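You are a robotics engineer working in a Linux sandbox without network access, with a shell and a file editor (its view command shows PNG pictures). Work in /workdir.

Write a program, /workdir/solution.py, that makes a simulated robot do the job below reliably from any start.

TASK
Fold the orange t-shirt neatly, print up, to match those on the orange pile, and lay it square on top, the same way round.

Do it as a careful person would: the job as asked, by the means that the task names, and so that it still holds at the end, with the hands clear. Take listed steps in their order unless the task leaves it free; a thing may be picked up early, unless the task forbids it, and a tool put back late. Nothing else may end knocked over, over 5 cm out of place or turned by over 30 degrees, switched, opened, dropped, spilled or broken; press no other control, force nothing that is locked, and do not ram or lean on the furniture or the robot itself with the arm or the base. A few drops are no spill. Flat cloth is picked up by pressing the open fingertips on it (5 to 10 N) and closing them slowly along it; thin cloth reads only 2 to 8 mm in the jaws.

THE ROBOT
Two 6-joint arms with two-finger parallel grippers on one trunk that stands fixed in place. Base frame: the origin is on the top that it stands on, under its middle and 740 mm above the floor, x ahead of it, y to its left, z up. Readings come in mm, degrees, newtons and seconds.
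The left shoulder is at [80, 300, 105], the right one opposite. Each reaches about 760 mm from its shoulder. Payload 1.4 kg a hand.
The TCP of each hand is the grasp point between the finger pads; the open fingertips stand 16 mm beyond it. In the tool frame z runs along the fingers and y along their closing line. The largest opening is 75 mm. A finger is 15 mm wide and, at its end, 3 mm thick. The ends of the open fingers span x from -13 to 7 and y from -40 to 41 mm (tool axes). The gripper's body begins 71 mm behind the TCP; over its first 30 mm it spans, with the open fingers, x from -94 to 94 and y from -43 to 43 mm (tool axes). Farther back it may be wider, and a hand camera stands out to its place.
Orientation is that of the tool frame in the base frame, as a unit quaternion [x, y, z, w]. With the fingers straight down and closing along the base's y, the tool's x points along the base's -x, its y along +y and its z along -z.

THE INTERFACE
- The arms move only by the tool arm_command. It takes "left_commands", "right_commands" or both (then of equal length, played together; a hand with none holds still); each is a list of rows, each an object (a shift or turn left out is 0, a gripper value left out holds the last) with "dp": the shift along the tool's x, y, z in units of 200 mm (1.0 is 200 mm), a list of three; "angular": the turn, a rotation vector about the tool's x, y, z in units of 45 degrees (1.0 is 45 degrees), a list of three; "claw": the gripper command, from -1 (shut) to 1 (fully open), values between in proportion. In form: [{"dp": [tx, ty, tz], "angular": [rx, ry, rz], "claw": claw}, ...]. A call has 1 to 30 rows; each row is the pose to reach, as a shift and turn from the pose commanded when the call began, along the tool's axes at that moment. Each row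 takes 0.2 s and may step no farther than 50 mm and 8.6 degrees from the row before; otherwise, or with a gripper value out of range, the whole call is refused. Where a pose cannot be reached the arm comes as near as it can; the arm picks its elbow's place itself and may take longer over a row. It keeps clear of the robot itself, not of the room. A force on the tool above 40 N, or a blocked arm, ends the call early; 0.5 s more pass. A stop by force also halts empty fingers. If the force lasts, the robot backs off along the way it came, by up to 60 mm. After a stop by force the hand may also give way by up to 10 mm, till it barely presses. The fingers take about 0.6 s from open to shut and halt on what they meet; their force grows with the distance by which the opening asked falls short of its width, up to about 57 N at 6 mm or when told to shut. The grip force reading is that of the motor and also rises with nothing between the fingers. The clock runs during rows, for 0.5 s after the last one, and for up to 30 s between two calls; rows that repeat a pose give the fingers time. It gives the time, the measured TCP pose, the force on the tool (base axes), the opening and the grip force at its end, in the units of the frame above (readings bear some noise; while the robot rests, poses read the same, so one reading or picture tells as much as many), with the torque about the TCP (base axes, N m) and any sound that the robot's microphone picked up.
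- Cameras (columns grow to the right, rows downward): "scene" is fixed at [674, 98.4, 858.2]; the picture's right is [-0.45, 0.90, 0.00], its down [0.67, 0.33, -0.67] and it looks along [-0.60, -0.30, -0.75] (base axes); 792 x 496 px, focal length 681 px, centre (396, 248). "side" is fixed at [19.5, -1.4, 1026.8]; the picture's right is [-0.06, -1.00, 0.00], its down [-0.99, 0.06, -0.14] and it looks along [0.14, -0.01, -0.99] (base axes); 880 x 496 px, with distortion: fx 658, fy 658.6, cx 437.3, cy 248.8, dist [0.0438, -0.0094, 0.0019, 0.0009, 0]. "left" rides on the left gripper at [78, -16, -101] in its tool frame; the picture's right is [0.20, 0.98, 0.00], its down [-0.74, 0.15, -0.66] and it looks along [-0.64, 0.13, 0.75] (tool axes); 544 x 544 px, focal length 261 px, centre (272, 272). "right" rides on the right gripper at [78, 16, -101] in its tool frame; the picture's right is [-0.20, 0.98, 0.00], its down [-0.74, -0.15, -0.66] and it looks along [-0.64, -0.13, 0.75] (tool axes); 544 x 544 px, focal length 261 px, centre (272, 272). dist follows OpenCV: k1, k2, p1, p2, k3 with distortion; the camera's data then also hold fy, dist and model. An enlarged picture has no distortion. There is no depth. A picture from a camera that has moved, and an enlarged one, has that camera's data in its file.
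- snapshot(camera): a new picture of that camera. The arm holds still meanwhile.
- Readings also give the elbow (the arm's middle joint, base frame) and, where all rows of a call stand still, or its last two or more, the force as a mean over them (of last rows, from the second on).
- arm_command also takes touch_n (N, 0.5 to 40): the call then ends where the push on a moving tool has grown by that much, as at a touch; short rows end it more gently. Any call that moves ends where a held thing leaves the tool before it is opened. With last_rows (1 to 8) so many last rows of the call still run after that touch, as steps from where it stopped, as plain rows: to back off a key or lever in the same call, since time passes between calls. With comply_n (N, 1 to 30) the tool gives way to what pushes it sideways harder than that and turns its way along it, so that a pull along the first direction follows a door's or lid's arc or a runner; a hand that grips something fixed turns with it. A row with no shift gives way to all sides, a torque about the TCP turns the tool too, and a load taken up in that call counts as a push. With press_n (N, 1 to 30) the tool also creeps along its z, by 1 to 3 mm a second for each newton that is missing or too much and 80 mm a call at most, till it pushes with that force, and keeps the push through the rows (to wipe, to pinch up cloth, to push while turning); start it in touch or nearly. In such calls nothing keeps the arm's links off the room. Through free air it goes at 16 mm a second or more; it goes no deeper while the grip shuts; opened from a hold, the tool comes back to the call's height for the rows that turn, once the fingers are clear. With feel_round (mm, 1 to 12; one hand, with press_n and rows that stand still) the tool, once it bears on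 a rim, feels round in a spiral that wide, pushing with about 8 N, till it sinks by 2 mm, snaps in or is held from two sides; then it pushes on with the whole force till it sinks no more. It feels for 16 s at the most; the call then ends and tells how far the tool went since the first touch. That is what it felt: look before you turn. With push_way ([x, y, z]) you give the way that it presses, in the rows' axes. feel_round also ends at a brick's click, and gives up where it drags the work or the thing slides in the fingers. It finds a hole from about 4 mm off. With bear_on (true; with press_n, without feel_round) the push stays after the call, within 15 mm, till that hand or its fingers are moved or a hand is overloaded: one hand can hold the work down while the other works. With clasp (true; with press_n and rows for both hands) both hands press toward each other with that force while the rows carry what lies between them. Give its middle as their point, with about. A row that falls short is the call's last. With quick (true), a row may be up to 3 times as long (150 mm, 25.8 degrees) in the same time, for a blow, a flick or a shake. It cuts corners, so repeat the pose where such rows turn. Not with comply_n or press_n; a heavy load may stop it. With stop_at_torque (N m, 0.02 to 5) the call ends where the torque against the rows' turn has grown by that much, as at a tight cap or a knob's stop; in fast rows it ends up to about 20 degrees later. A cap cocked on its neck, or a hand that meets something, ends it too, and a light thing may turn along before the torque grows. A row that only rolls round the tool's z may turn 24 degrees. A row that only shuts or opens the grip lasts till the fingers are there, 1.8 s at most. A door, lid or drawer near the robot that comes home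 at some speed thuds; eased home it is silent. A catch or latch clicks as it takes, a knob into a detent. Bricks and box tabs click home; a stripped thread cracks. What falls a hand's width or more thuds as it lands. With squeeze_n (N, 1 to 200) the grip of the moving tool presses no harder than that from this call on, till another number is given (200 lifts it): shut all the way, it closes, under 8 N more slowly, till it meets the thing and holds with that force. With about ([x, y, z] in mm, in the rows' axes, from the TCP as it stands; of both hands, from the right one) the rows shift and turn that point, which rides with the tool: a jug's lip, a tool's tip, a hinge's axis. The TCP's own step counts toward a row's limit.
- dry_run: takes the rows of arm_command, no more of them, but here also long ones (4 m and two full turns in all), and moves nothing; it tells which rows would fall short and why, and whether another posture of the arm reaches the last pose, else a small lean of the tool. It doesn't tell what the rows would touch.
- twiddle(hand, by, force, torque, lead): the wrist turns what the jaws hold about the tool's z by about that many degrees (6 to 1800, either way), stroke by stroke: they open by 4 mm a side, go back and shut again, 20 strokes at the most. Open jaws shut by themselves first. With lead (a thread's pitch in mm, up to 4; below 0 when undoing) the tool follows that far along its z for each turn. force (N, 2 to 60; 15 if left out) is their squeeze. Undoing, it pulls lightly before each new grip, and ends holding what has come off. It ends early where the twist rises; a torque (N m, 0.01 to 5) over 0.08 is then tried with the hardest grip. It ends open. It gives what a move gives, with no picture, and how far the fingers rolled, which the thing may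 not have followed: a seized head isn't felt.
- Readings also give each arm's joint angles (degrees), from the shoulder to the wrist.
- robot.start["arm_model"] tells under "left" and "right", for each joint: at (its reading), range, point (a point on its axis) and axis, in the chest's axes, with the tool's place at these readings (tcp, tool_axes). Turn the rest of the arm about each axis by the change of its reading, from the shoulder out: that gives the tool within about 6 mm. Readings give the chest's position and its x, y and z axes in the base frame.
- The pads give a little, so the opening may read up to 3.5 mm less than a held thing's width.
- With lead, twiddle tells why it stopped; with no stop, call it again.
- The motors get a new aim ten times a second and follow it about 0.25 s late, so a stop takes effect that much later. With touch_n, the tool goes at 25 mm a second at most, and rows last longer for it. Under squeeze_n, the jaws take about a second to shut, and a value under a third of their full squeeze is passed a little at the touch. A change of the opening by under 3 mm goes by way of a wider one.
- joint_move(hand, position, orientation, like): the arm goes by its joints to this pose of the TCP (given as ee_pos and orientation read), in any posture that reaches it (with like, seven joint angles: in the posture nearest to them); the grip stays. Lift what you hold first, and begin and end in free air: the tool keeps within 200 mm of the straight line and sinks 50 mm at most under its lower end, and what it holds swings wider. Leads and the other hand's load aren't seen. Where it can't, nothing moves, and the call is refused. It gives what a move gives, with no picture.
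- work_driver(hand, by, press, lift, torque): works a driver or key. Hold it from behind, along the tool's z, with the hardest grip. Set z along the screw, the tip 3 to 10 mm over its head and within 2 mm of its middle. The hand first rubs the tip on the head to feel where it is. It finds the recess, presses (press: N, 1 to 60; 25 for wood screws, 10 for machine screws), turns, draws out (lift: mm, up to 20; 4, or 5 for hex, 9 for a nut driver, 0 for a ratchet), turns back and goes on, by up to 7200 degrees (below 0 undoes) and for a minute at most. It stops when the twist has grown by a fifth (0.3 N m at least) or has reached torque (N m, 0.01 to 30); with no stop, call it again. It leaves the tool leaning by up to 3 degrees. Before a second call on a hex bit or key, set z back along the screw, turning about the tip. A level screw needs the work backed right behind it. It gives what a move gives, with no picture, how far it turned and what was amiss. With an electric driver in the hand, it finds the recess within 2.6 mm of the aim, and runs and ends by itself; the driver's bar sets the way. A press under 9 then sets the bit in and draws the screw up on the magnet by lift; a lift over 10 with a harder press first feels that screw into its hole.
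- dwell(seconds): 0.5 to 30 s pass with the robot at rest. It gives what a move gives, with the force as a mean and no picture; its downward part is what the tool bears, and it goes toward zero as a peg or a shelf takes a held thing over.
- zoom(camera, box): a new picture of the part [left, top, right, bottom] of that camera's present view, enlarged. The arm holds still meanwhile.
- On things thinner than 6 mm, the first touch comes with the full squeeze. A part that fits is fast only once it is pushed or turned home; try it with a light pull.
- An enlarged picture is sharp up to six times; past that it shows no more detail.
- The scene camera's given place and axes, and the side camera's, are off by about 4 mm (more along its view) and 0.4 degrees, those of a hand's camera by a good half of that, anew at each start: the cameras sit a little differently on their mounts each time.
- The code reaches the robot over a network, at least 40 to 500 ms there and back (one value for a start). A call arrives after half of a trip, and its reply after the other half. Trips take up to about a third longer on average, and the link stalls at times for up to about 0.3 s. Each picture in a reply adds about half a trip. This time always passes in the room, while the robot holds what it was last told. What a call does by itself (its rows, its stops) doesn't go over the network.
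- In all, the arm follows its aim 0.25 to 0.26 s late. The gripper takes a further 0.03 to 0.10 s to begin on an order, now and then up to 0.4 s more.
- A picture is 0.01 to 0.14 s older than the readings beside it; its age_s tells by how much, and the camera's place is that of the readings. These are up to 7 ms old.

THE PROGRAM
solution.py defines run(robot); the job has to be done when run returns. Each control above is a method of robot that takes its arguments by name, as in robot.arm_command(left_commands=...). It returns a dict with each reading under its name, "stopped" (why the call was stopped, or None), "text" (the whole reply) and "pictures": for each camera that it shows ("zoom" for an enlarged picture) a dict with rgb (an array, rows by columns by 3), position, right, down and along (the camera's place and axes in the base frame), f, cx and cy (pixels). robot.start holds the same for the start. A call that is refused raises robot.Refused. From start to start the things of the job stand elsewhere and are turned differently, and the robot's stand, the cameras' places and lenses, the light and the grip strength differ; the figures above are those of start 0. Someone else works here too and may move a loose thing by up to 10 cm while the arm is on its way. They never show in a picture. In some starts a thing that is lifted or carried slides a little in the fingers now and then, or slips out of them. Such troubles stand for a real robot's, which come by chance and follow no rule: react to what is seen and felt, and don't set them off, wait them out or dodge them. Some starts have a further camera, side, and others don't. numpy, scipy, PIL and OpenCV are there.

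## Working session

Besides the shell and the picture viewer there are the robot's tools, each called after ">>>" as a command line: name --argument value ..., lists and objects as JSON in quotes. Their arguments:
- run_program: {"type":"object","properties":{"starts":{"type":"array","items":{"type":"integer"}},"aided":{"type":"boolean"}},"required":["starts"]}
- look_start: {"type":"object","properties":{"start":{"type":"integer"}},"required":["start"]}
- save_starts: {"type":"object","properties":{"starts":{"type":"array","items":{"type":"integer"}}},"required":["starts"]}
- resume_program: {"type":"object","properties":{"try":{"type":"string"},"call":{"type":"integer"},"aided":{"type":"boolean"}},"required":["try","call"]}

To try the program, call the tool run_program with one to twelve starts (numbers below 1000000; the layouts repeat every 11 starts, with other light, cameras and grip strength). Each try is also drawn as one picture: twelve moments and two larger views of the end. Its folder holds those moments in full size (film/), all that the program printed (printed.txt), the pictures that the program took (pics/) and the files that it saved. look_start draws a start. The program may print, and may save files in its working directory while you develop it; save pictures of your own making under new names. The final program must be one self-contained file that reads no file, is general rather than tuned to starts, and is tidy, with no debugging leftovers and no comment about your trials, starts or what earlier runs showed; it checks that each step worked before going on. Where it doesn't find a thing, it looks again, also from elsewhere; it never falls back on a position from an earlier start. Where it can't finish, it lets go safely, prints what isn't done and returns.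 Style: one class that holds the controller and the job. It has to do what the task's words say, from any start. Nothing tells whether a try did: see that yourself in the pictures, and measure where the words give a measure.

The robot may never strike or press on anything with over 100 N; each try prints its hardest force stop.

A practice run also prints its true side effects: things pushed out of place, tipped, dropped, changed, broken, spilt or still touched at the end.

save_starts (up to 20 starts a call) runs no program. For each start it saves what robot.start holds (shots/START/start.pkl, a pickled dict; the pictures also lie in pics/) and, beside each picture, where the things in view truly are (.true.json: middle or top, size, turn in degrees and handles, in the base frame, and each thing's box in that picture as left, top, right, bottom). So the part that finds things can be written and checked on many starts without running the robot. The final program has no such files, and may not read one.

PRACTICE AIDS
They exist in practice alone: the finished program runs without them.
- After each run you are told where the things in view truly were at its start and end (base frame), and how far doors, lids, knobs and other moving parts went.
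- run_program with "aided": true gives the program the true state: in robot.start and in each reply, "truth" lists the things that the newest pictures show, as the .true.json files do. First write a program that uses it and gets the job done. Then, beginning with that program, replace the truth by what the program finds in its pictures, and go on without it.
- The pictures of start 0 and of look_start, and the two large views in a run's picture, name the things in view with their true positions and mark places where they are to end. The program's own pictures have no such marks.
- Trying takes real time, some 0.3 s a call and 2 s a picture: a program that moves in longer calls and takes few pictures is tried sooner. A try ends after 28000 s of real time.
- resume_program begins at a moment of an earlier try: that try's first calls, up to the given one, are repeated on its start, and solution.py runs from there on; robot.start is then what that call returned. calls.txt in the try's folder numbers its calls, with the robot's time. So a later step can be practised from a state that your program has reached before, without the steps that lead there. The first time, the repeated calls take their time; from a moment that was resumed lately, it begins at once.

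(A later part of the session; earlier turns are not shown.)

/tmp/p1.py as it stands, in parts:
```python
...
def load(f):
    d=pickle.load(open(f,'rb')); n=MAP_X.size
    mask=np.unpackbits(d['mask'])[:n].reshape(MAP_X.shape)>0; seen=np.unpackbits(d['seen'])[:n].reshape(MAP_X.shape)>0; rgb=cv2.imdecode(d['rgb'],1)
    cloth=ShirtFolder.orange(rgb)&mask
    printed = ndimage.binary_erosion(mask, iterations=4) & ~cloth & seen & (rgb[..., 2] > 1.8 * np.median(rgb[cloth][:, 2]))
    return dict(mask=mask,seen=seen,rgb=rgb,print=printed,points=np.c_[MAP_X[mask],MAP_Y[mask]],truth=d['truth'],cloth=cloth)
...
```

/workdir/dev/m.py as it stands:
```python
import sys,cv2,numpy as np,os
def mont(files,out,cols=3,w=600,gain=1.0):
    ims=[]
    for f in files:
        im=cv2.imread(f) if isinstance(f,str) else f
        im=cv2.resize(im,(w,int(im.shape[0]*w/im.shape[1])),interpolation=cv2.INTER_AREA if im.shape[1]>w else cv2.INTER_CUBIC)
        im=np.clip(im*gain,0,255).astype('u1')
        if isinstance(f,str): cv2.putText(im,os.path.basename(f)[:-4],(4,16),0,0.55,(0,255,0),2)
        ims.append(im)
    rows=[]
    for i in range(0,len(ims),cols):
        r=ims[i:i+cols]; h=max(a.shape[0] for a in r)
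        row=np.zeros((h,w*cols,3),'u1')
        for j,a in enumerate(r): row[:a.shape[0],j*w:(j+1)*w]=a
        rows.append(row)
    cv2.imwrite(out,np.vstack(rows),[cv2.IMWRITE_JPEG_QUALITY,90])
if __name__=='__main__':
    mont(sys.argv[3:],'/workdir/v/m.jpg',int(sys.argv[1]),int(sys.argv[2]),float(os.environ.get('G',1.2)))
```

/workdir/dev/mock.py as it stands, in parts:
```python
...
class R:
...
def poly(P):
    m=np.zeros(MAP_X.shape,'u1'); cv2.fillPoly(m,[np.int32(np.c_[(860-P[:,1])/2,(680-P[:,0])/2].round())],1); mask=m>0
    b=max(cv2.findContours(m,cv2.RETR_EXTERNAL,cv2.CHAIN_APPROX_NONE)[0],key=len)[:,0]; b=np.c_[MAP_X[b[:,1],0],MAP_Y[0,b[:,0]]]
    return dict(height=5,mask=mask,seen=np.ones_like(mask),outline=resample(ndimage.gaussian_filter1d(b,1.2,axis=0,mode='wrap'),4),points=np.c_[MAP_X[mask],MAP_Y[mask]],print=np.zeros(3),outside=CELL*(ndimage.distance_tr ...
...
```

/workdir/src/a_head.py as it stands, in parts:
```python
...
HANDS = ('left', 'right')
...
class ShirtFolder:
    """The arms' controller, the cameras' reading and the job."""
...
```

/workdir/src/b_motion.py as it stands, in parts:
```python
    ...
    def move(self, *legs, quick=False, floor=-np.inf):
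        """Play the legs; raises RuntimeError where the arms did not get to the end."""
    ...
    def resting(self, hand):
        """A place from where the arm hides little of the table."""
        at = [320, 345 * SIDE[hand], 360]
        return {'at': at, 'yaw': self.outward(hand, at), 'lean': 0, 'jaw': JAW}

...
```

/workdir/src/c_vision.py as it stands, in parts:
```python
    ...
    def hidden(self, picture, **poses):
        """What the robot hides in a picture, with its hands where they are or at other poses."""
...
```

View /workdir/v/m.jpg

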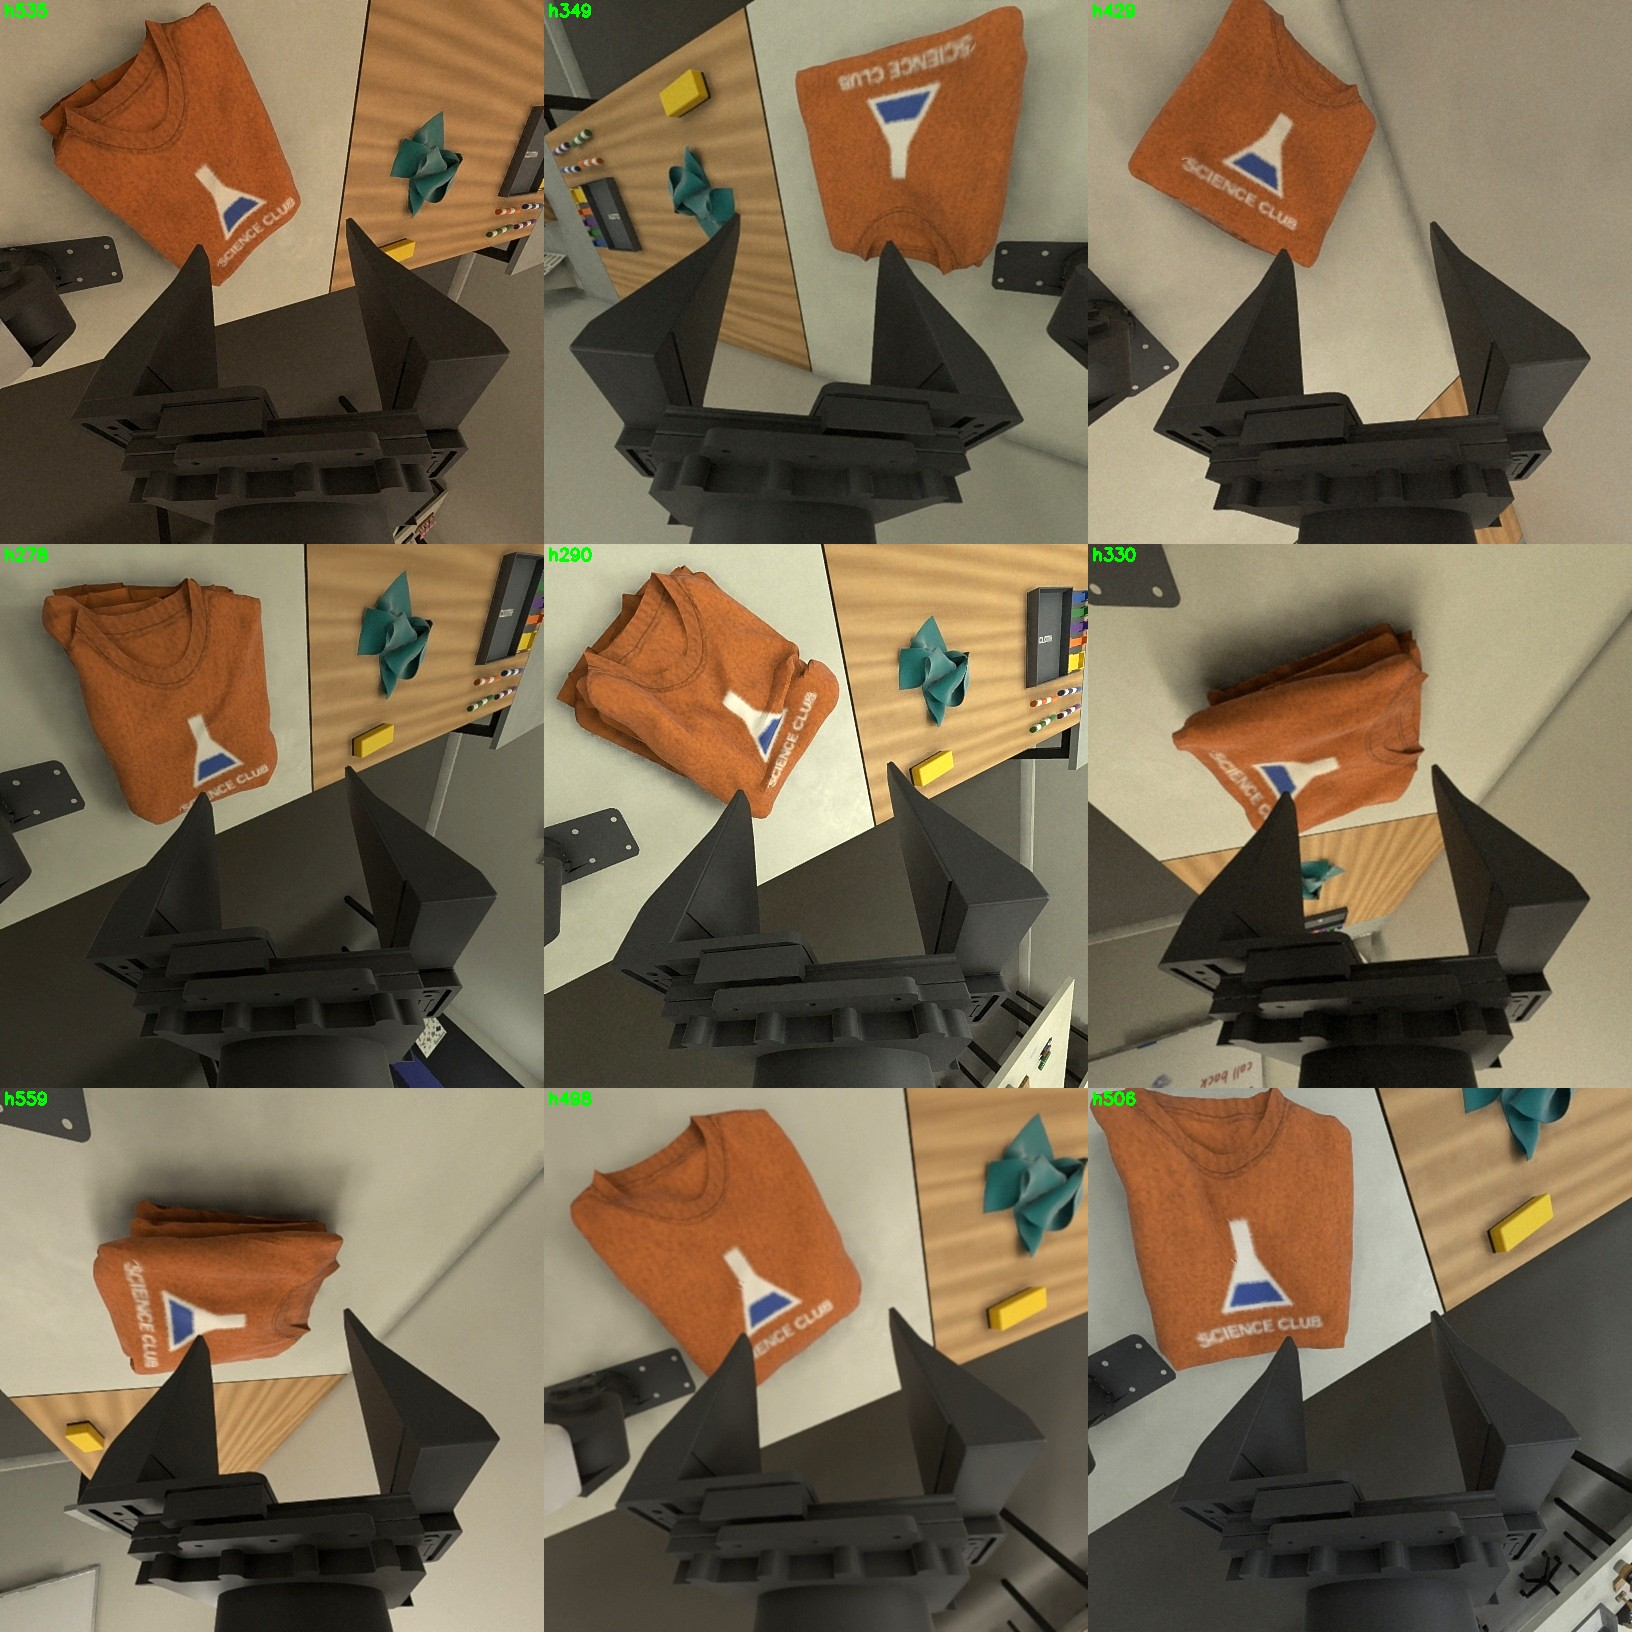

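```bash
cd /workdir; for s in 69 73 67 76; do echo "=== $s"; grep -E "edge|push |located|route|floor|TROUBLE|NOTE hold|NOTE fold measure|PINCH.*left.*right" runs/039_start$s/log.txt | grep -v "^#" | cut -c1-170 | uniq | tail -42; done
```

```text
=== 69
edge 592.0 592.0 [186.9, -601.0, -15.8] -1 -1
   PINCH None ('left', [474, 119], 39, [11, 9]) ('right', [451, -170], -45, [7, -7])
   PINCH None ('left', [273, 109], -89, [0, -9]) ('right', [273, -136], 90, [0, 14])
   NOTE fold measure up False lower 0.0 lie [238.1, -29.9, -25.7] slope -0.0 top -18.8 bottom 216.4 wavy 1.6 across -215.5 187.2
   PINCH None ('left', [303, 26], -21, [37, -14]) ('right', [461, -21], -29, [21, -12])
   NOTE hold {'left': (73, -1, [22, -17]), 'right': (-103, -6, [5, 7])}
   NOTE fold measure up False lower 0.0 lie [359.9, 252.4, 268.1] slope -0.0 top -21.3 bottom 215.2 wavy 2.4 across -101.4 175.7
   located [193.8, -599.4, -16.1]
   route [320.3, -145.0, -16.1]
   push 73 259 skew 0 lean -5 from [193.8, -599.4, -16.1]
   floor 9.4
   located [253.4, -338.5, -10.9]
   route [320.3, -145.0, -16.1]
   push 73 204 skew -5 lean 5 from [253.4, -338.5, -10.9]
   floor 3.7
   located [286.9, -126.8, -9.3]
   route [320.3, -145.0, -16.1]
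   push -23 37 skew -13 lean 5 from [286.9, -126.8, -9.3]
   TROUBLE stack a move ended early (it fell short)
   located [285.4, -128.6, -11.9]
   route [193.8, -599.4, -16.1]
   push -16 42 skew -4 lean 5 from [285.4, -128.6, -11.9]
   TROUBLE return_pile a move ended early (it fell short)
   located [284.7, -128.5, -11.4]
   route [193.8, -599.4, -16.1]
   push -16 43 skew -4 lean 5 from [284.7, -128.5, -11.4]
   TROUBLE return_pile a move ended early (it fell short)
   located [286.7, -128.4, -10.2]
   route [193.8, -599.4, -16.1]
   push -16 41 skew -5 lean 5 from [286.7, -128.4, -10.2]
   TROUBLE return_pile a move ended early (it fell short)
=== 73
   route [227.0, -542.9, -1.8]
   PINCH None ('left', [504, 164], -123, [0, 0]) ('right', [471, -119], -41, [11, -9])
   PINCH None ('left', [469, 139], 44, [10, 10]) ('right', [457, -156], -47, [3, -3])
   PINCH None ('left', [261, 151], -85, [0, -9]) ('right', [283, -110], 95, [0, 9])
   NOTE fold measure up True lower 0.0 lie [380.8, 73.8, 203.7] slope 0.0 top -24.8 bottom 217.1 wavy 2.1 across -212.2 209.9
   PINCH None ('left', [395, -31], 31, [25, 15]) ('right', [238, -76], 19, [37, 13])
   NOTE hold {'left': (82, -1, [4, 4]), 'right': (-103, 2, [-18, -15])}
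   NOTE fold measure up True lower 0.0 lie [407.0, 237.7, 260.7] slope -0.0 top -11.5 bottom 229.4 wavy 1.7 across -123.0 249.8
   located [227.4, -543.2, -5.2]
   route [328.9, -150.0, -1.8]
   push 74 223 skew -10 lean 5 from [227.4, -543.2, -5.2]
   floor 1.2
   located [270.2, -331.3, 4.1]
   route [328.9, -150.0, -1.8]
   push 74 190 skew -19 lean 5 from [270.2, -331.3, 4.1]
   floor -0.5
   located [283.6, -128.3, 5.4]
   route [328.9, -150.0, -1.8]
   push -15 49 skew -21 lean 5 from [283.6, -128.3, 5.4]
   floor 4.3
   located [346.9, -158.2, 0.9]
   route [328.9, -150.0, -1.8]
   NOTE fold measure up True lower 0.0 lie [407.7, 237.6, 260.5] slope 0.1 top -11.3 bottom 229.5 wavy 1.7 across -122.9 250.3
   PINCH None ('left', [306, 228], 80, [-1, -9]) ('right', [283, 54], 80, [5, 34])
   NOTE hold {'left': (78, 1, [-1, 0]), 'right': (-96, 1, [-19, 4])}
   route [227.0, -542.9, -1.8]
   push -105 221 skew -16 lean 5 from [346.9, -158.2, 0.9]
   floor 3.4
   located [308.6, -392.3, -3.0]
   route [227.0, -542.9, -1.8]
   push -112 170 skew -19 lean 5 from [308.6, -392.3, -3.0]
   floor 4.3
   located [260.8, -567.4, -2.3]
   route [227.0, -542.9, -1.8]
   push -174 34 skew 7 lean 0 from [260.8, -567.4, -2.3]
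   floor 2.9
   located [210.3, -583.3, 0.6]
   route [227.0, -542.9, -1.8]
   push 74 43 skew -16 lean 0 from [210.3, -583.3, 0.6]
   floor 3.0
   located [211.4, -547.8, 5.7]
   route [227.0, -542.9, -1.8]
=== 67
edge 552.0 552.0 [115.1, -538.4, 33.1] -1 -1
   PINCH None ('left', [458, 157], -123, [0, 0]) ('right', [455, -133], 127, [0, 0])
   PINCH None ('left', [404, 40], 35, [4, 2]) ('right', [292, -249], -55, [0, 0])
   PINCH None ('left', [464, 143], -129, [3, 3]) ('right', [433, -153], -42, [14, -13])
   PINCH None ('left', [465, 143], -129, [3, 3]) ('right', [437, -163], 127, [0, 0])
   PINCH None ('left', [390, 142], 28, [0, 0]) ('right', [388, -154], -21, [0, 0])
   PINCH None ('left', [420, 142], 44, [7, 6]) ('right', [433, -158], -42, [14, -13])
   PINCH None ('left', [303, 122], -90, [0, -14]) ('right', [294, -127], 89, [0, 9])
   NOTE fold measure up False lower 0.0 lie [226.0, -28.8, -23.9] slope 0.0 top -20.8 bottom 235.6 wavy 2.0 across -255.1 217.4
   PINCH None ('left', [278, 39], -19, [37, -13]) ('right', [451, -32], -23, [18, -8])
   NOTE hold {'left': (85, -4, [10, -12]), 'right': (-109, 0, [-4, -9])}
   NOTE fold measure up False lower 0.0 lie [361.0, 251.2, 273.9] slope -0.0 top -17.0 bottom 240.1 wavy 2.0 across -104.1 184.8
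   located [104.6, -536.2, 33.2]
   route [349.9, -200.0, 33.2]
   push 33 171 skew 0 lean 5 from [104.6, -536.2, 33.2]
   floor 7.4
   located [236.3, -447.3, 37.8]
   route [349.9, -200.0, 33.2]
   push 40 185 skew 2 lean 5 from [236.3, -447.3, 37.8]
   floor 3.9
   located [379.9, -348.7, 37.8]
   route [349.9, -200.0, 33.2]
   push 102 151 skew -25 lean 0 from [379.9, -348.7, 37.8]
   floor 1.7
   located [325.6, -217.6, 39.3]
   route [349.9, -200.0, 33.2]
   push 54 28 skew 14 lean 5 from [325.6, -217.6, 39.3]
   floor 0.4
   located [351.0, -197.9, 34.6]
   route [349.9, -200.0, 33.2]
   NOTE fold measure up False lower 0.0 lie [361.1, 251.2, 273.9] slope -0.0 top -17.0 bottom 239.8 wavy 2.2 across -104.1 184.4
   PINCH None ('left', [268, 220], -86, [1, -19]) ('right', [279, 20], 93, [-1, 14])
   NOTE hold {'left': (88, 0, [5, 2]), 'right': (-109, -1, [-1, 0])}
   route [104.6, -536.2, 33.2]
=== 76
   NOTE hold {'left': (84, -4, [-1, 3]), 'right': (-105, 5, [-1, 0])}
   NOTE fold measure up False lower 0.0 lie [357.8, 220.6, 276.9] slope -0.0 top -23.7 bottom 219.7 wavy 0.9 across -104.7 180.9
   located [174.4, -549.9, 31.5]
   route [348.9, -200.0, 31.5]
   push 38 159 skew 7 lean 5 from [174.4, -549.9, 31.5]
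   floor 11.0
   located [293.1, -448.1, 39.8]
   route [348.9, -200.0, 31.5]
   push 31 131 skew -8 lean 5 from [293.1, -448.1, 39.8]
   floor 7.5
   located [405.8, -364.7, 35.7]
   route [348.9, -200.0, 31.5]
   push 107 174 skew -18 lean 0 from [405.8, -364.7, 35.7]
   floor 2.2
   located [330.4, -204.9, 38.6]
   route [348.9, -200.0, 31.5]
   NOTE fold measure up False lower 0.0 lie [358.0, 220.6, 276.8] slope 0.0 top -23.8 bottom 219.5 wavy 0.8 across -104.8 180.9
   PINCH None ('left', [272, 200], -83, [2, -19]) ('right', [283, 17], 96, [-2, 24])
   NOTE hold {'left': (81, 1, [-2, 9]), 'right': (-101, -2, [-15, 0])}
   TROUBLE stack the arms cannot pass each other
   located [329.1, -202.0, 39.4]
   route [174.4, -549.9, 31.5]
   push -86 179 skew -35 lean 5 from [329.1, -202.0, 39.4]
   floor 2.5
   located [355.8, -390.6, 28.8]
   route [174.4, -549.9, 31.5]
   push 114 53 skew -4 lean 5 from [355.8, -390.6, 28.8]
   floor 2.0
   located [328.6, -346.9, 35.7]
   route [174.4, -549.9, 31.5]
   push -127 140 skew 16 lean 0 from [328.6, -346.9, 35.7]
   floor -0.7
   located [227.3, -446.8, 32.2]
   route [174.4, -549.9, 31.5]
   push -120 115 skew 27 lean 5 from [227.3, -446.8, 32.2]
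   floor -1.5
   located [144.7, -536.8, 22.6]
   route [174.4, -549.9, 31.5]
   push 10 26 skew -12 lean 5 from [144.7, -536.8, 22.6]
   floor 9.8
   located [178.5, -524.6, 26.1]
   route [174.4, -549.9, 31.5]
```

```bash
cd /workdir; for s in 65 66 67 68 69 70 71 72 73 74 75 76; do echo "=== $s"; grep -E "^#|fit |NOTE fold|TROUBLE" runs/039_start$s/log.txt | awk '/^#/{for(i=1;i<=NF;i++) if($i~/^t=/){split($i,a,"[=/]"); t=a[2]}; next} /fit /{n++; f=$0; next} {if(n){print "   ",n,"lays, last",f; n=0}; print t,$0}' | sed 's/NOTE fold //; s/  */ /g' | cut -c1-175; done
```

```text
=== 65
 6 lays, last fit 180 [504.4, -45.5, 176.8] 60.5 25.0 61.7
234 turn_hem_up up False lower 0.0 lie [504.4, -45.5, 176.8] slope 1.0 top 36.8 bottom 261.3 wavy 1.1 across -223.0 193.4
266 measure up False lower 0.0 lie [248.2, -55.2, -25.2] slope -0.0 top -34.3 bottom 202.4 wavy 2.8 across -227.9 204.0
266 TROUBLE prepare the shirt did not fold neatly in half
 2 lays, last fit 180 [508.3, -8.1, 179.7] 56.6 7.8 36.1
354 turn_hem_up up False lower 12.0 lie [508.3, -8.1, 179.7] slope 0.0 top 50.0 bottom 278.3 wavy 4.6 across -250.8 253.3
354 TROUBLE prepare the hem did not come to lie on the collar
 1 lays, last fit 180 [498.5, -2.9, 181.1] 66.5 11.5 38.7
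398 turn_hem_up up False lower 12.0 lie [498.5, -2.9, 181.1] slope 2.8 top 61.5 bottom 302.3 wavy 0.7 across -251.5 227.0
398 TROUBLE prepare the hem did not come to lie on the collar
 1 lays, last fit 180 [503.5, -20.5, 178.4] 58.7 11.4 33.9
439 turn_hem_up up False lower 12.0 lie [503.5, -20.5, 178.4] slope 2.2 top 47.6 bottom 276.6 wavy 5.1 across -248.4 214.3
439 TROUBLE prepare the hem did not come to lie on the collar
 1 lays, last fit 180 [505.0, -7.7, 179.4] 60.0 9.6 33.3
479 turn_hem_up up False lower 12.0 lie [505.0, -7.7, 179.4] slope -0.1 top 44.8 bottom 278.2 wavy 5.8 across -246.1 220.3
479 TROUBLE prepare the hem did not come to lie on the collar
 1 lays, last fit 180 [499.9, -11.9, 179.8] 67.2 14.7 33.9
510 TROUBLE prepare the right hand cannot reach [ 49. -190. 130. -0. 0. 0. 0.]
 3 lays, last fit 180 [526.0, -2.9, 178.6] 44.5 12.0 33.0
633 turn_hem_up up False lower 12.0 lie [526.0, -2.9, 178.6] slope -1.5 top 29.2 bottom 260.0 wavy 1.1 across -239.0 238.1
670 measure up False lower 12.0 lie [244.4, -21.9, -22.1] slope 0.0 top -22.5 bottom 220.0 wavy 0.7 across -225.6 261.5
717 measure up False lower 12.0 lie [382.0, 246.7, 267.7] slope 0.0 top -17.7 bottom 218.3 wavy 1.0 across -97.0 200.1
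799 measure up False lower 12.0 lie [382.1, 246.6, 267.7] slope 0.0 top -17.8 bottom 218.3 wavy 1.0 across -96.9 200.0
=== 66
 6 lays, last fit 180 [541.1, -29.6, 176.7] 3.4 11.6 53.4
256 turn_hem_up up False lower 0.0 lie [491.0, -29.6, 176.7] slope 0.3 top 19.0 bottom 252.0 wavy 1.2 across -215.4 242.6
292 measure up False lower 0.0 lie [194.2, -40.7, -23.5] slope -0.0 top -21.3 bottom 217.3 wavy 0.8 across -250.3 215.2
336 measure up False lower 0.0 lie [334.9, -51.8, 277.5] slope -0.0 top -22.1 bottom 219.9 wavy 0.8 across -115.3 181.4
412 measure up False lower 0.0 lie [335.1, -51.7, 277.5] slope -0.0 top -22.1 bottom 219.9 wavy 0.7 across -115.2 181.5
=== 67
 13 lays, last fit 180 [537.0, 0.0, 179.8] 34.2 13.0 30.4
570 turn_hem_up up False lower 0.0 lie [537.0, 0.0, 179.8] slope -1.3 top 5.1 bottom 246.6 wavy 1.0 across -232.3 241.6
612 measure up False lower 0.0 lie [226.0, -28.8, -23.9] slope 0.0 top -20.8 bottom 235.6 wavy 2.0 across -255.1 217.4
672 measure up False lower 0.0 lie [361.0, 251.2, 273.9] slope -0.0 top -17.0 bottom 240.1 wavy 2.0 across -104.1 184.8
776 measure up False lower 0.0 lie [361.1, 251.2, 273.9] slope -0.0 top -17.0 bottom 239.8 wavy 2.2 across -104.1 184.4
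=== 68
 4 lays, last fit 180 [508.4, 0.5, 182.5] 51.5 19.0 56.0
189 turn_hem_up up False lower 0.0 lie [508.4, 0.5, 182.5] slope 2.7 top 16.0 bottom 246.8 wavy 3.2 across -202.0 210.6
223 measure up False lower 0.0 lie [233.5, -64.7, -30.9] slope -0.0 top -28.4 bottom 211.8 wavy 1.6 across -252.8 204.7
268 measure up False lower 0.0 lie [356.6, 237.0, 276.1] slope -0.0 top -26.9 bottom 217.6 wavy 3.1 across -110.2 179.2
361 measure up False lower 0.0 lie [356.4, 236.9, 276.1] slope -0.0 top -27.2 bottom 217.6 wavy 3.2 across -110.4 179.1
=== 69
 4 lays, last fit 180 [511.8, -3.7, 180.4] 51.5 13.6 36.9
156 turn_hem_up up False lower 0.0 lie [511.8, -3.7, 180.4] slope 1.4 top 20.2 bottom 249.9 wavy 1.4 across -257.5 248.6
194 measure up False lower 0.0 lie [238.1, -29.9, -25.7] slope -0.0 top -18.8 bottom 216.4 wavy 1.6 across -215.5 187.2
244 measure up False lower 0.0 lie [359.9, 252.4, 268.1] slope -0.0 top -21.3 bottom 215.2 wavy 2.4 across -101.4 175.7
304 TROUBLE stack a move ended early (it fell short)
348 TROUBLE return_pile a move ended early (it fell short)
368 TROUBLE return_pile a move ended early (it fell short)
391 TROUBLE return_pile a move ended early (it fell short)
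=== 70
 4 lays, last fit 180 [509.2, -0.5, 182.7] 52.8 15.5 31.7
248 measure up True lower 0.0 lie [374.3, 90.1, 205.9] slope 0.0 top -25.3 bottom 214.1 wavy 1.5 across -242.1 194.6
292 TROUBLE prepare the print does not show
 3 lays, last fit 180 [530.4, 15.8, 182.8] 46.3 21.6 36.5
529 measure up True lower 0.0 lie [389.4, 78.6, 208.4] slope 0.0 top -18.7 bottom 222.2 wavy 1.3 across -232.4 208.4
576 TROUBLE prepare the print does not show
=== 71
 4 lays, last fit 180 [524.0, -12.1, 179.4] 39.6 13.3 41.1
185 turn_hem_up up False lower 0.0 lie [524.0, -12.1, 179.4] slope -0.8 top 0.2 bottom 234.2 wavy 1.4 across -213.8 257.1
222 measure up False lower 0.0 lie [237.5, -32.0, -21.6] slope 0.0 top -22.0 bottom 222.2 wavy 1.0 across -252.9 226.2
268 measure up False lower 0.0 lie [341.7, 236.1, 278.9] slope -0.1 top -14.8 bottom 220.3 wavy 4.4 across -107.8 175.9
372 measure up False lower 0.0 lie [341.7, 236.3, 278.8] slope -0.1 top -14.3 bottom 220.7 wavy 4.5 across -107.7 175.8
=== 72
 6 lays, last fit 180 [499.8, -3.1, 178.8] 58.8 11.1 30.1
244 measure up True lower 0.0 lie [379.7, 91.3, 206.3] slope -0.0 top -21.1 bottom 218.6 wavy 1.7 across -204.7 224.7
280 measure up True lower 0.0 lie [353.0, 225.6, 274.3] slope -0.0 top -22.9 bottom 224.8 wavy 2.9 across -135.4 172.5
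350 measure up True lower 0.0 lie [353.0, 225.6, 274.3] slope -0.0 top -22.8 bottom 224.9 wavy 3.0 across -135.5 172.4
=== 73
 5 lays, last fit 180 [520.1, 48.3, 184.8] 48.2 10.1 17.4
212 measure up True lower 0.0 lie [378.8, 66.3, 203.1] slope 0.0 top -19.9 bottom 219.0 wavy 1.9 across -218.6 253.1
251 measure up True lower 0.0 lie [394.5, 220.7, 263.2] slope 0.1 top -18.4 bottom 220.7 wavy 4.6 across -127.3 189.2
312 TROUBLE stack a move ended early (it fell short)
 7 lays, last fit 180 [523.2, 2.7, 179.4] 43.5 14.8 37.0
694 measure up True lower 0.0 lie [380.8, 73.8, 203.7] slope 0.0 top -24.8 bottom 217.1 wavy 2.1 across -212.2 209.9
739 measure up True lower 0.0 lie [407.0, 237.7, 260.7] slope -0.0 top -11.5 bottom 229.4 wavy 1.7 across -123.0 249.8
813 measure up True lower 0.0 lie [407.7, 237.6, 260.5] slope 0.1 top -11.3 bottom 229.5 wavy 1.7 across -122.9 250.3
=== 74
 4 lays, last fit 180 [543.5, -21.1, 179.9] 33.4 8.4 58.7
143 turn_hem_up up False lower 0.0 lie [543.5, -21.1, 179.9] slope 2.0 top -6.5 bottom 237.6 wavy 2.6 across -207.0 187.0
194 measure up False lower 0.0 lie [233.7, -35.6, -27.0] slope -0.0 top -24.9 bottom 241.4 wavy 1.3 across -194.4 198.7
194 TROUBLE prepare the shirt did not fold neatly in half
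 6 lays, last fit 180 [177.9, -3.2, 174.0] 364.7 98.8 120.1
372 TROUBLE prepare a move ended early (it fell short)
 3 lays, last fit 180 [529.4, -3.0, 181.3] 45.7 12.4 41.4
570 turn_hem_up up False lower -7.2 lie [529.4, -3.0, 181.3] slope -1.8 top -5.8 bottom 227.1 wavy 2.2 across -209.3 243.6
604 measure up False lower -7.2 lie [237.4, -31.2, -24.4] slope -0.0 top -22.6 bottom 224.6 wavy 1.4 across -249.2 261.2
648 measure up False lower -7.2 lie [365.1, 236.9, 271.1] slope 0.0 top -22.8 bottom 232.9 wavy 2.4 across -96.7 181.5
722 measure up False lower -7.2 lie [365.1, 237.0, 271.1] slope 0.0 top -22.7 bottom 233.0 wavy 2.4 across -96.8 181.7
=== 75
 2 lays, last fit 180 [510.6, -26.0, 177.0] 65.2 11.4 54.3
150 turn_hem_up up False lower 0.0 lie [510.6, -26.0, 177.0] slope -1.8 top 26.5 bottom 253.7 wavy 3.5 across -213.0 228.3
186 measure up False lower 0.0 lie [260.0, -48.9, -23.8] slope 0.2 top -37.8 bottom 196.0 wavy 4.8 across -235.7 206.1
186 TROUBLE prepare the shirt did not fold neatly in half
 6 lays, last fit 180 [544.7, 0.1, 178.6] 29.1 10.2 21.5
398 turn_hem_up up False lower 12.0 lie [544.7, 0.1, 178.6] slope -2.4 top 5.5 bottom 251.4 wavy 1.6 across -244.0 239.6
433 measure up False lower 12.0 lie [226.1, -22.5, -22.8] slope -0.0 top -17.9 bottom 238.1 wavy 1.4 across -233.5 217.0
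492 measure up False lower 12.0 lie [366.0, 259.1, 273.7] slope 0.0 top -7.3 bottom 252.7 wavy 3.3 across -107.1 196.7
492 TROUBLE prepare the shirt did not fold neatly in half
 5 lays, last fit 180 [522.6, 19.3, 182.2] 45.8 11.4 39.1
685 measure up True lower 0.0 lie [383.6, 100.2, 202.7] slope -0.1 top -20.6 bottom 220.7 wavy 2.0 across -263.0 211.9
736 measure up True lower 0.0 lie [343.9, 241.4, 281.5] slope 0.0 top -15.3 bottom 233.4 wavy 2.2 across -133.6 181.9
816 measure up True lower 0.0 lie [343.8, 241.5, 281.6] slope 0.1 top -15.2 bottom 233.5 wavy 2.3 across -133.6 182.1
=== 76
 14 lays, last fit 180 [531.4, -14.0, 180.8] 44.2 14.7 33.6
443 turn_hem_up up False lower 0.0 lie [531.4, -14.0, 180.8] slope 1.2 top -3.9 bottom 233.3 wavy 1.9 across -228.5 227.9
477 measure up False lower 0.0 lie [230.7, -42.1, -26.5] slope 0.0 top -24.9 bottom 224.7 wavy 1.1 across -216.1 222.2
515 measure up False lower 0.0 lie [357.8, 220.6, 276.9] slope -0.0 top -23.7 bottom 219.7 wavy 0.9 across -104.7 180.9
587 measure up False lower 0.0 lie [358.0, 220.6, 276.8] slope 0.0 top -23.8 bottom 219.5 wavy 0.8 across -104.8 180.9
598 TROUBLE stack the arms cannot pass each other
```

```bash
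cd /workdir; python3 dev/m.py 5 380 $(ls runs/039_start70/v*measure.png) $(ls runs/039_start65/v*.png | sed -n '9,24p'); grep -n -A22 "NOTE fold measure" runs/039_start70/log.txt | cut -c1-190 | head -26
```

```text
118:   NOTE fold measure up True lower 0.0 lie [374.3, 90.1, 205.9] slope 0.0 top -25.3 bottom 214.1 wavy 1.5 across -242.1 194.6
119-#136 <genexpr>/travel 12 t=252/1798 l[399, -5, 80] F[0, -1, 1] w45.1 r[229, -91, 70] F[0, -1, 2] w44.5 
120-   aim left [-5.9, 6.0]
121-   aim right [-16.1, -4.2]
122-#140 pinch_any/travel 2 t=254/1801 l[404, -11, 73] F[-8, 7, -4] w45.1 r[239, -88, 62] F[-3, -3, -2] w44.5 
123-#141 pinch/pinch 16 t=258/1837 l[409, -17, 43] F[-6, 6, -2] w5.3 r[249, -80, 36] F[0, 0, -3] w3.1 
124-   PINCH None ('left', [405, -12], 33, [12, 8]) ('right', [246, -82], 21, [37, 14])
125-   NOTE hold {'left': (80, 7, [-2, 7]), 'right': (-100, -1, [-16, 3])}
126-#142 set_aside/fold_sides 30 t=266/1913 l[290, -28, 392] F[-2, 0, -9] w5.0 r[257, -206, 394] F[-1, 6, 5] w3.1 
127-#143 set_aside/fold_sides 2 t=267/1922 l[283, -50, 396] F[0, 0, -4] w5.0 r[276, -232, 399] F[-1, 6, 0] w3.1 
128-#144 fold_sides/follow 1 t=268/1929 l[280, -57, 396] F[-2, 0, -11] w5.0 r[273, -237, 387] F[0, 6, 5] w3.1 
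129-#145 fold_sides/follow 2 t=269/1938 l[270, -59, 381] F[1, -4, 0] w5.0 r[264, -236, 361] F[0, 2, 4] w3.1 
130-#146 fold_sides/follow 3 t=270/1950 l[225, -64, 309] F[4, -6, 4] w5.0 r[220, -247, 309] F[0, 3, 2] w3.1 
131-#147 fold_sides/follow 2 t=271/1959 l[221, -58, 292] F[0, -3, 0] w5.0 r[208, -238, 269] F[0, 0, 3] w3.1 
132-#148 fold_sides/follow 4 t=273/1973 l[275, -57, 216] F[0, -3, 1] w5.0 r[274, -237, 209] F[0, 1, 2] w3.1 
133-#149 fold_sides/follow 7 t=275/1996 l[348, -59, 150] F[0, -4, 1] w5.0 r[344, -232, 136] F[-3, 0, -2] w3.1 
134-#150 fold_sides/follow 4 t=276/2012 l[402, -59, 77] F[-5, 1, -2] w5.0 r[394, -233, 84] F[-3, 2, -1] w3.1 
135-#151 fold_sides/follow 3 t=278/2025 l[435, -60, 39] F[-7, 1, 0] w5.0 r[426, -232, 39] F[-5, 2, 0] w3.1 
136-#152 fold_sides/follow 1 t=279/2034 l[437, -60, 38] F[-7, 0, 0] w5.0 r[430, -231, 37] F[-5, 1, 1] w3.1 
137-#153 set_aside/fold_sides 7 t=281/2055 l[481, -51, 61] F[-9, 3, 0] w44.8 r[473, -240, 56] F[-6, 0, 0] w44.8 
138-#154 fold_sides/release 5 t=282/2063 l[484, -52, 100] F[-5, 1, -3] w44.8 r[477, -241, 96] F[0, 0, -1] w44.8 
139-#156 release/travel 19 t=287/2068 l[326, 340, 361] F[1, 0, 0] w44.8 r[319, -346, 361] F[1, 0, 5] w44.8 
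140-   DETOUR {'left': {'at': array([203.39410909, 504.78801107, 330.        ]), 'yaw': 55, 'lean': 0}}
--
254:   NOTE fold measure up True lower 0.0 lie [389.4, 78.6, 208.4] slope 0.0 top -18.7 bottom 222.2 wavy 1.3 across -232.4 208.4
255-#281 <genexpr>/travel 22 t=534/3407 l[413, -15, 82] F[0, 0, 2] w44.5 r[242, -110, 73] F[2, -1, 3] w44.8 
```

View /workdir/v/m.jpg

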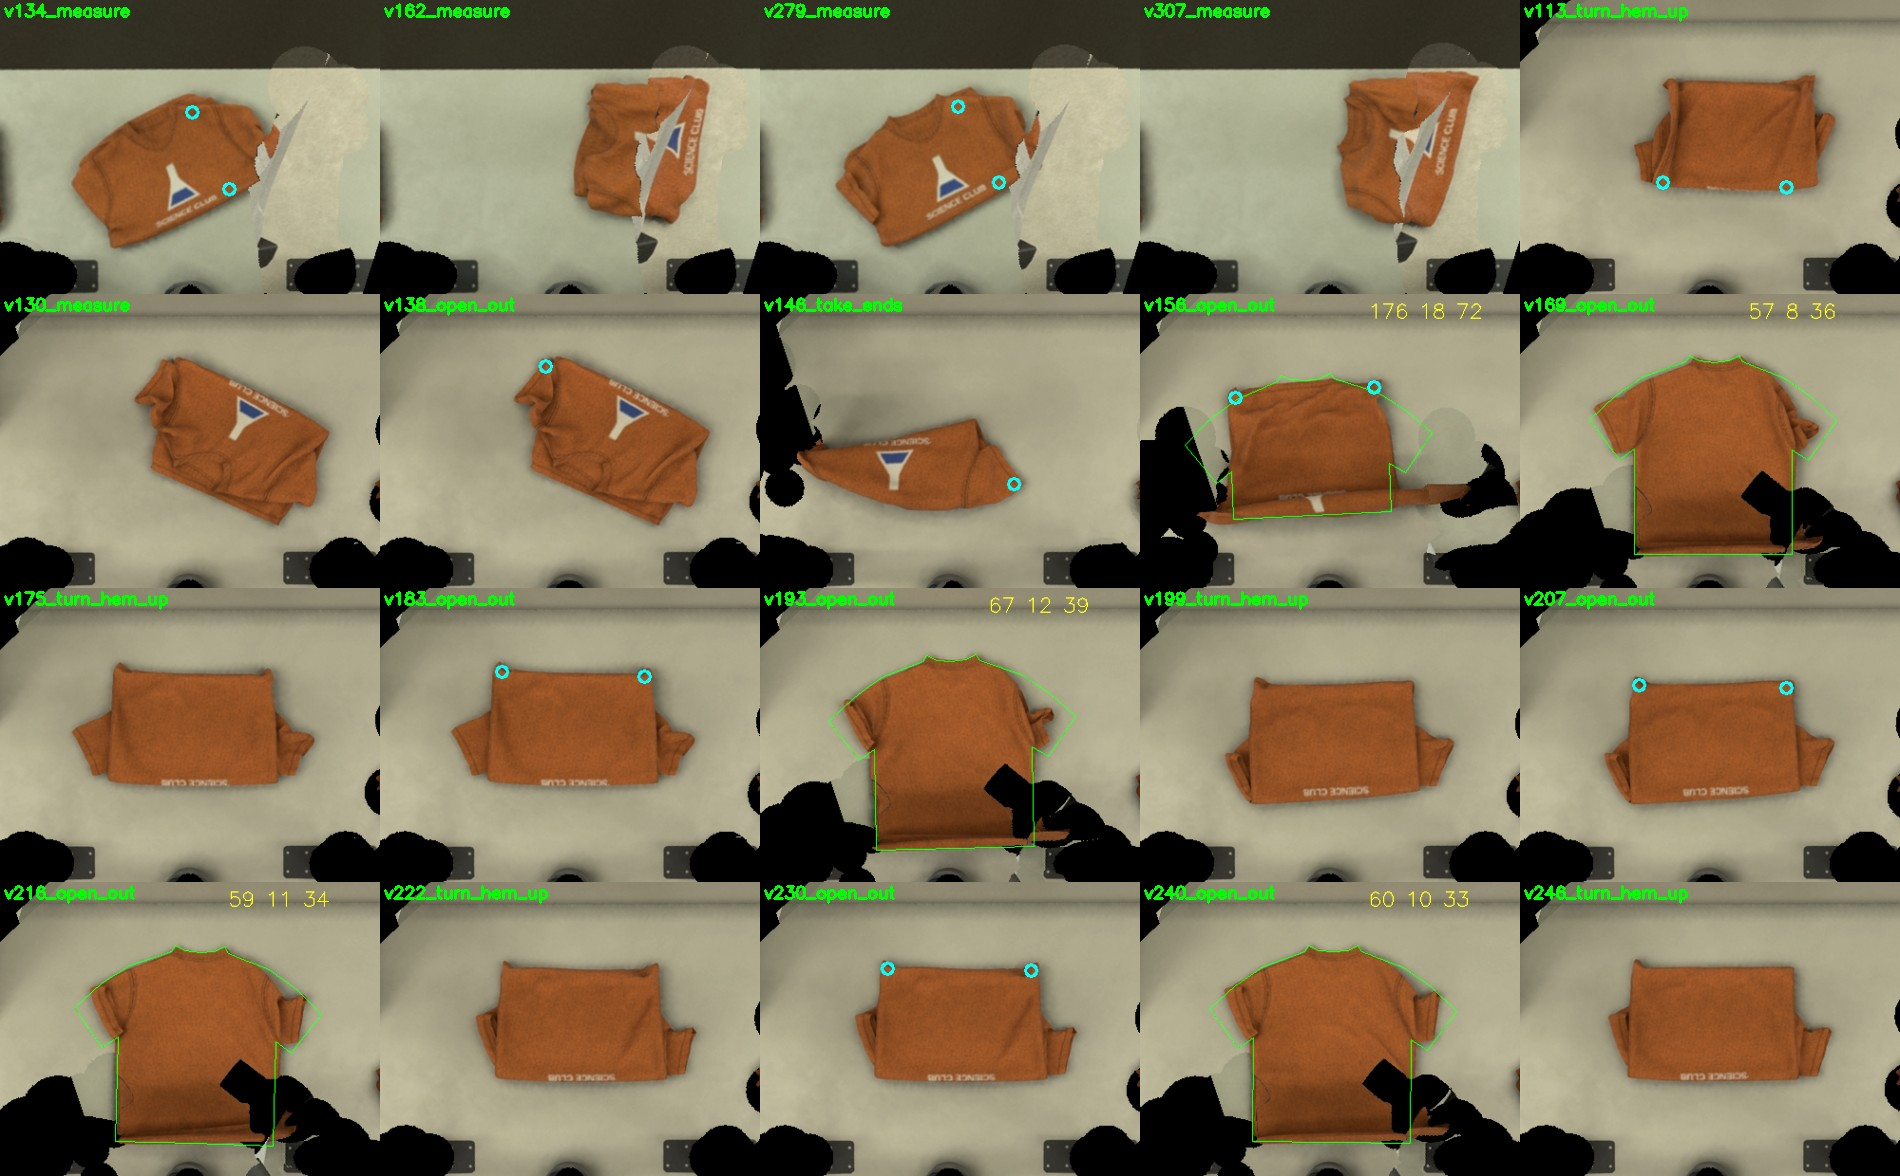

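```bash
cd /workdir; ls runs/039_start70/pics | grep png | sed -n '28,50p' | tr '\n' ' '; cat > /tmp/h.py <<'EOF'
import os,sys,pickle,json,glob
exec(open('/workdir/dev/mock.py').read().split("def poly(")[0])
from PIL import Image
def pic(f):
    j=json.load(open(f[:-4]+'.json')); j={k:np.array(v) if isinstance(v,list) else v for k,v in j.items()}; j['rgb']=np.array(Image.open(f).convert('RGB')); return j
r=R(pickle.load(open('/workdir/shots/0/start.pkl','rb'))); r.verbose=False; F=ShirtFolder(r); F.move({h:F.resting(h) for h in HANDS})
out=[]
fs=[]
for s in (70,67,68,71):
    fs+=[sorted(glob.glob('/workdir/runs/039_start%d/pics/*_%s.png'%(s,c)))[1] for c in('side',) if glob.glob('/workdir/runs/039_start%d/pics/*_%s.png'%(s,c))]
fs+=[f for f in sorted(glob.glob('/workdir/runs/039_start70/pics/*_s*.png')) if 175<int(os.path.basename(f)[:3])<205][:4]
for f in fs:
    p=pic(f); h=F.hidden(p); im=p['rgb'][...,::-1].copy(); cv2.drawContours(im,cv2.findContours(h.astype('u1'),1,1)[0],-1,(0,255,0),1); print(f,p['position'],p['f'])
    out.append(cv2.resize(im,(880,496)))
out+=[out[0]*0]*(len(out)%2); cv2.imwrite('/workdir/v/m.jpg',np.vstack([np.hstack(out[i:i+2]) for i in range(0,len(out),2)]))
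EOF
python3 /tmp/h.py; grep -A8 -m1 "DETOUR" runs/039_start70/log.txt | cut -c1-150; grep -c DETOUR runs/039*/log.txt
```

```text
108_side.png 109_scene.png 125_side.png 126_scene.png 130_side.png 131_scene.png 133_side.png 134_scene.png 138_left.png 139_right.png 153_side.png 154_scene.png 156_side.png 157_scene.png 161_left.png 162_right.png 183_side.png 184_scene.png 186_side.png 187_scene.png 195_side.png 196_scene.png 198_side.png /workdir/runs/039_start70/pics/008_side.png [  82.1 -453.6 1274.6] 658.0
/workdir/runs/039_start67/pics/008_side.png [ 243.9 -116.9 1023.1] 451.9
/workdir/runs/039_start68/pics/008_side.png [ 193.4 -152.4 1016.3] 467.9
/workdir/runs/039_start71/pics/008_side.png [ 238.7  -69.  1029. ] 428.6
/workdir/runs/039_start70/pics/183_side.png [  82.1 -453.6 1274.6] 658.0
/workdir/runs/039_start70/pics/184_scene.png [-73.9 533.8 760.8] 681.4
/workdir/runs/039_start70/pics/186_side.png [  82.1 -453.6 1274.6] 658.0
/workdir/runs/039_start70/pics/187_scene.png [-73.9 533.8 760.8] 681.4
   DETOUR {'left': {'at': array([203.39410909, 504.78801107, 330.        ]), 'yaw': 55, 'lean': 0}}
#35 sight/swing 6 t=64/371 l[204, 505, 331] F[2, 0, 5] w45.4 
#38 sight/swing 6 t=67/395 l[321, 344, 360] F[-1, 0, -6] w45.4 
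   look take_ends area 50928 print 0
#40 <genexpr>/travel 17 t=71/448 l[283, 166, 77] F[1, 0, 2] w45.4 
#41 pinch/pinch 16 t=81/602 l[283, 164, 56] F[0, 0, -3] w3.6 
   PINCH None ('left', [284, 160], -107, [0, 0])
#42 hang_up/hang_up 20 t=86/669 l[380, 215, 525] F[-1, -2, -4] w3.1 r[386, -226, 529] F[0, 1, -2] w3.1 
#43 hang_up/hang_up 1 t=87/680 l[383, 231, 529] F[-2, -3, -7] w3.1 r[388, -230, 531] F[0, 4, -2] w3.1 
runs/039_start65/log.txt:1
runs/039_start66/log.txt:1
runs/039_start67/log.txt:3
runs/039_start68/log.txt:0
runs/039_start69/log.txt:0
runs/039_start70/log.txt:12
runs/039_start71/log.txt:1
runs/039_start72/log.txt:1
runs/039_start73/log.txt:2
runs/039_start74/log.txt:4
runs/039_start75/log.txt:0
runs/039_start76/log.txt:0
```

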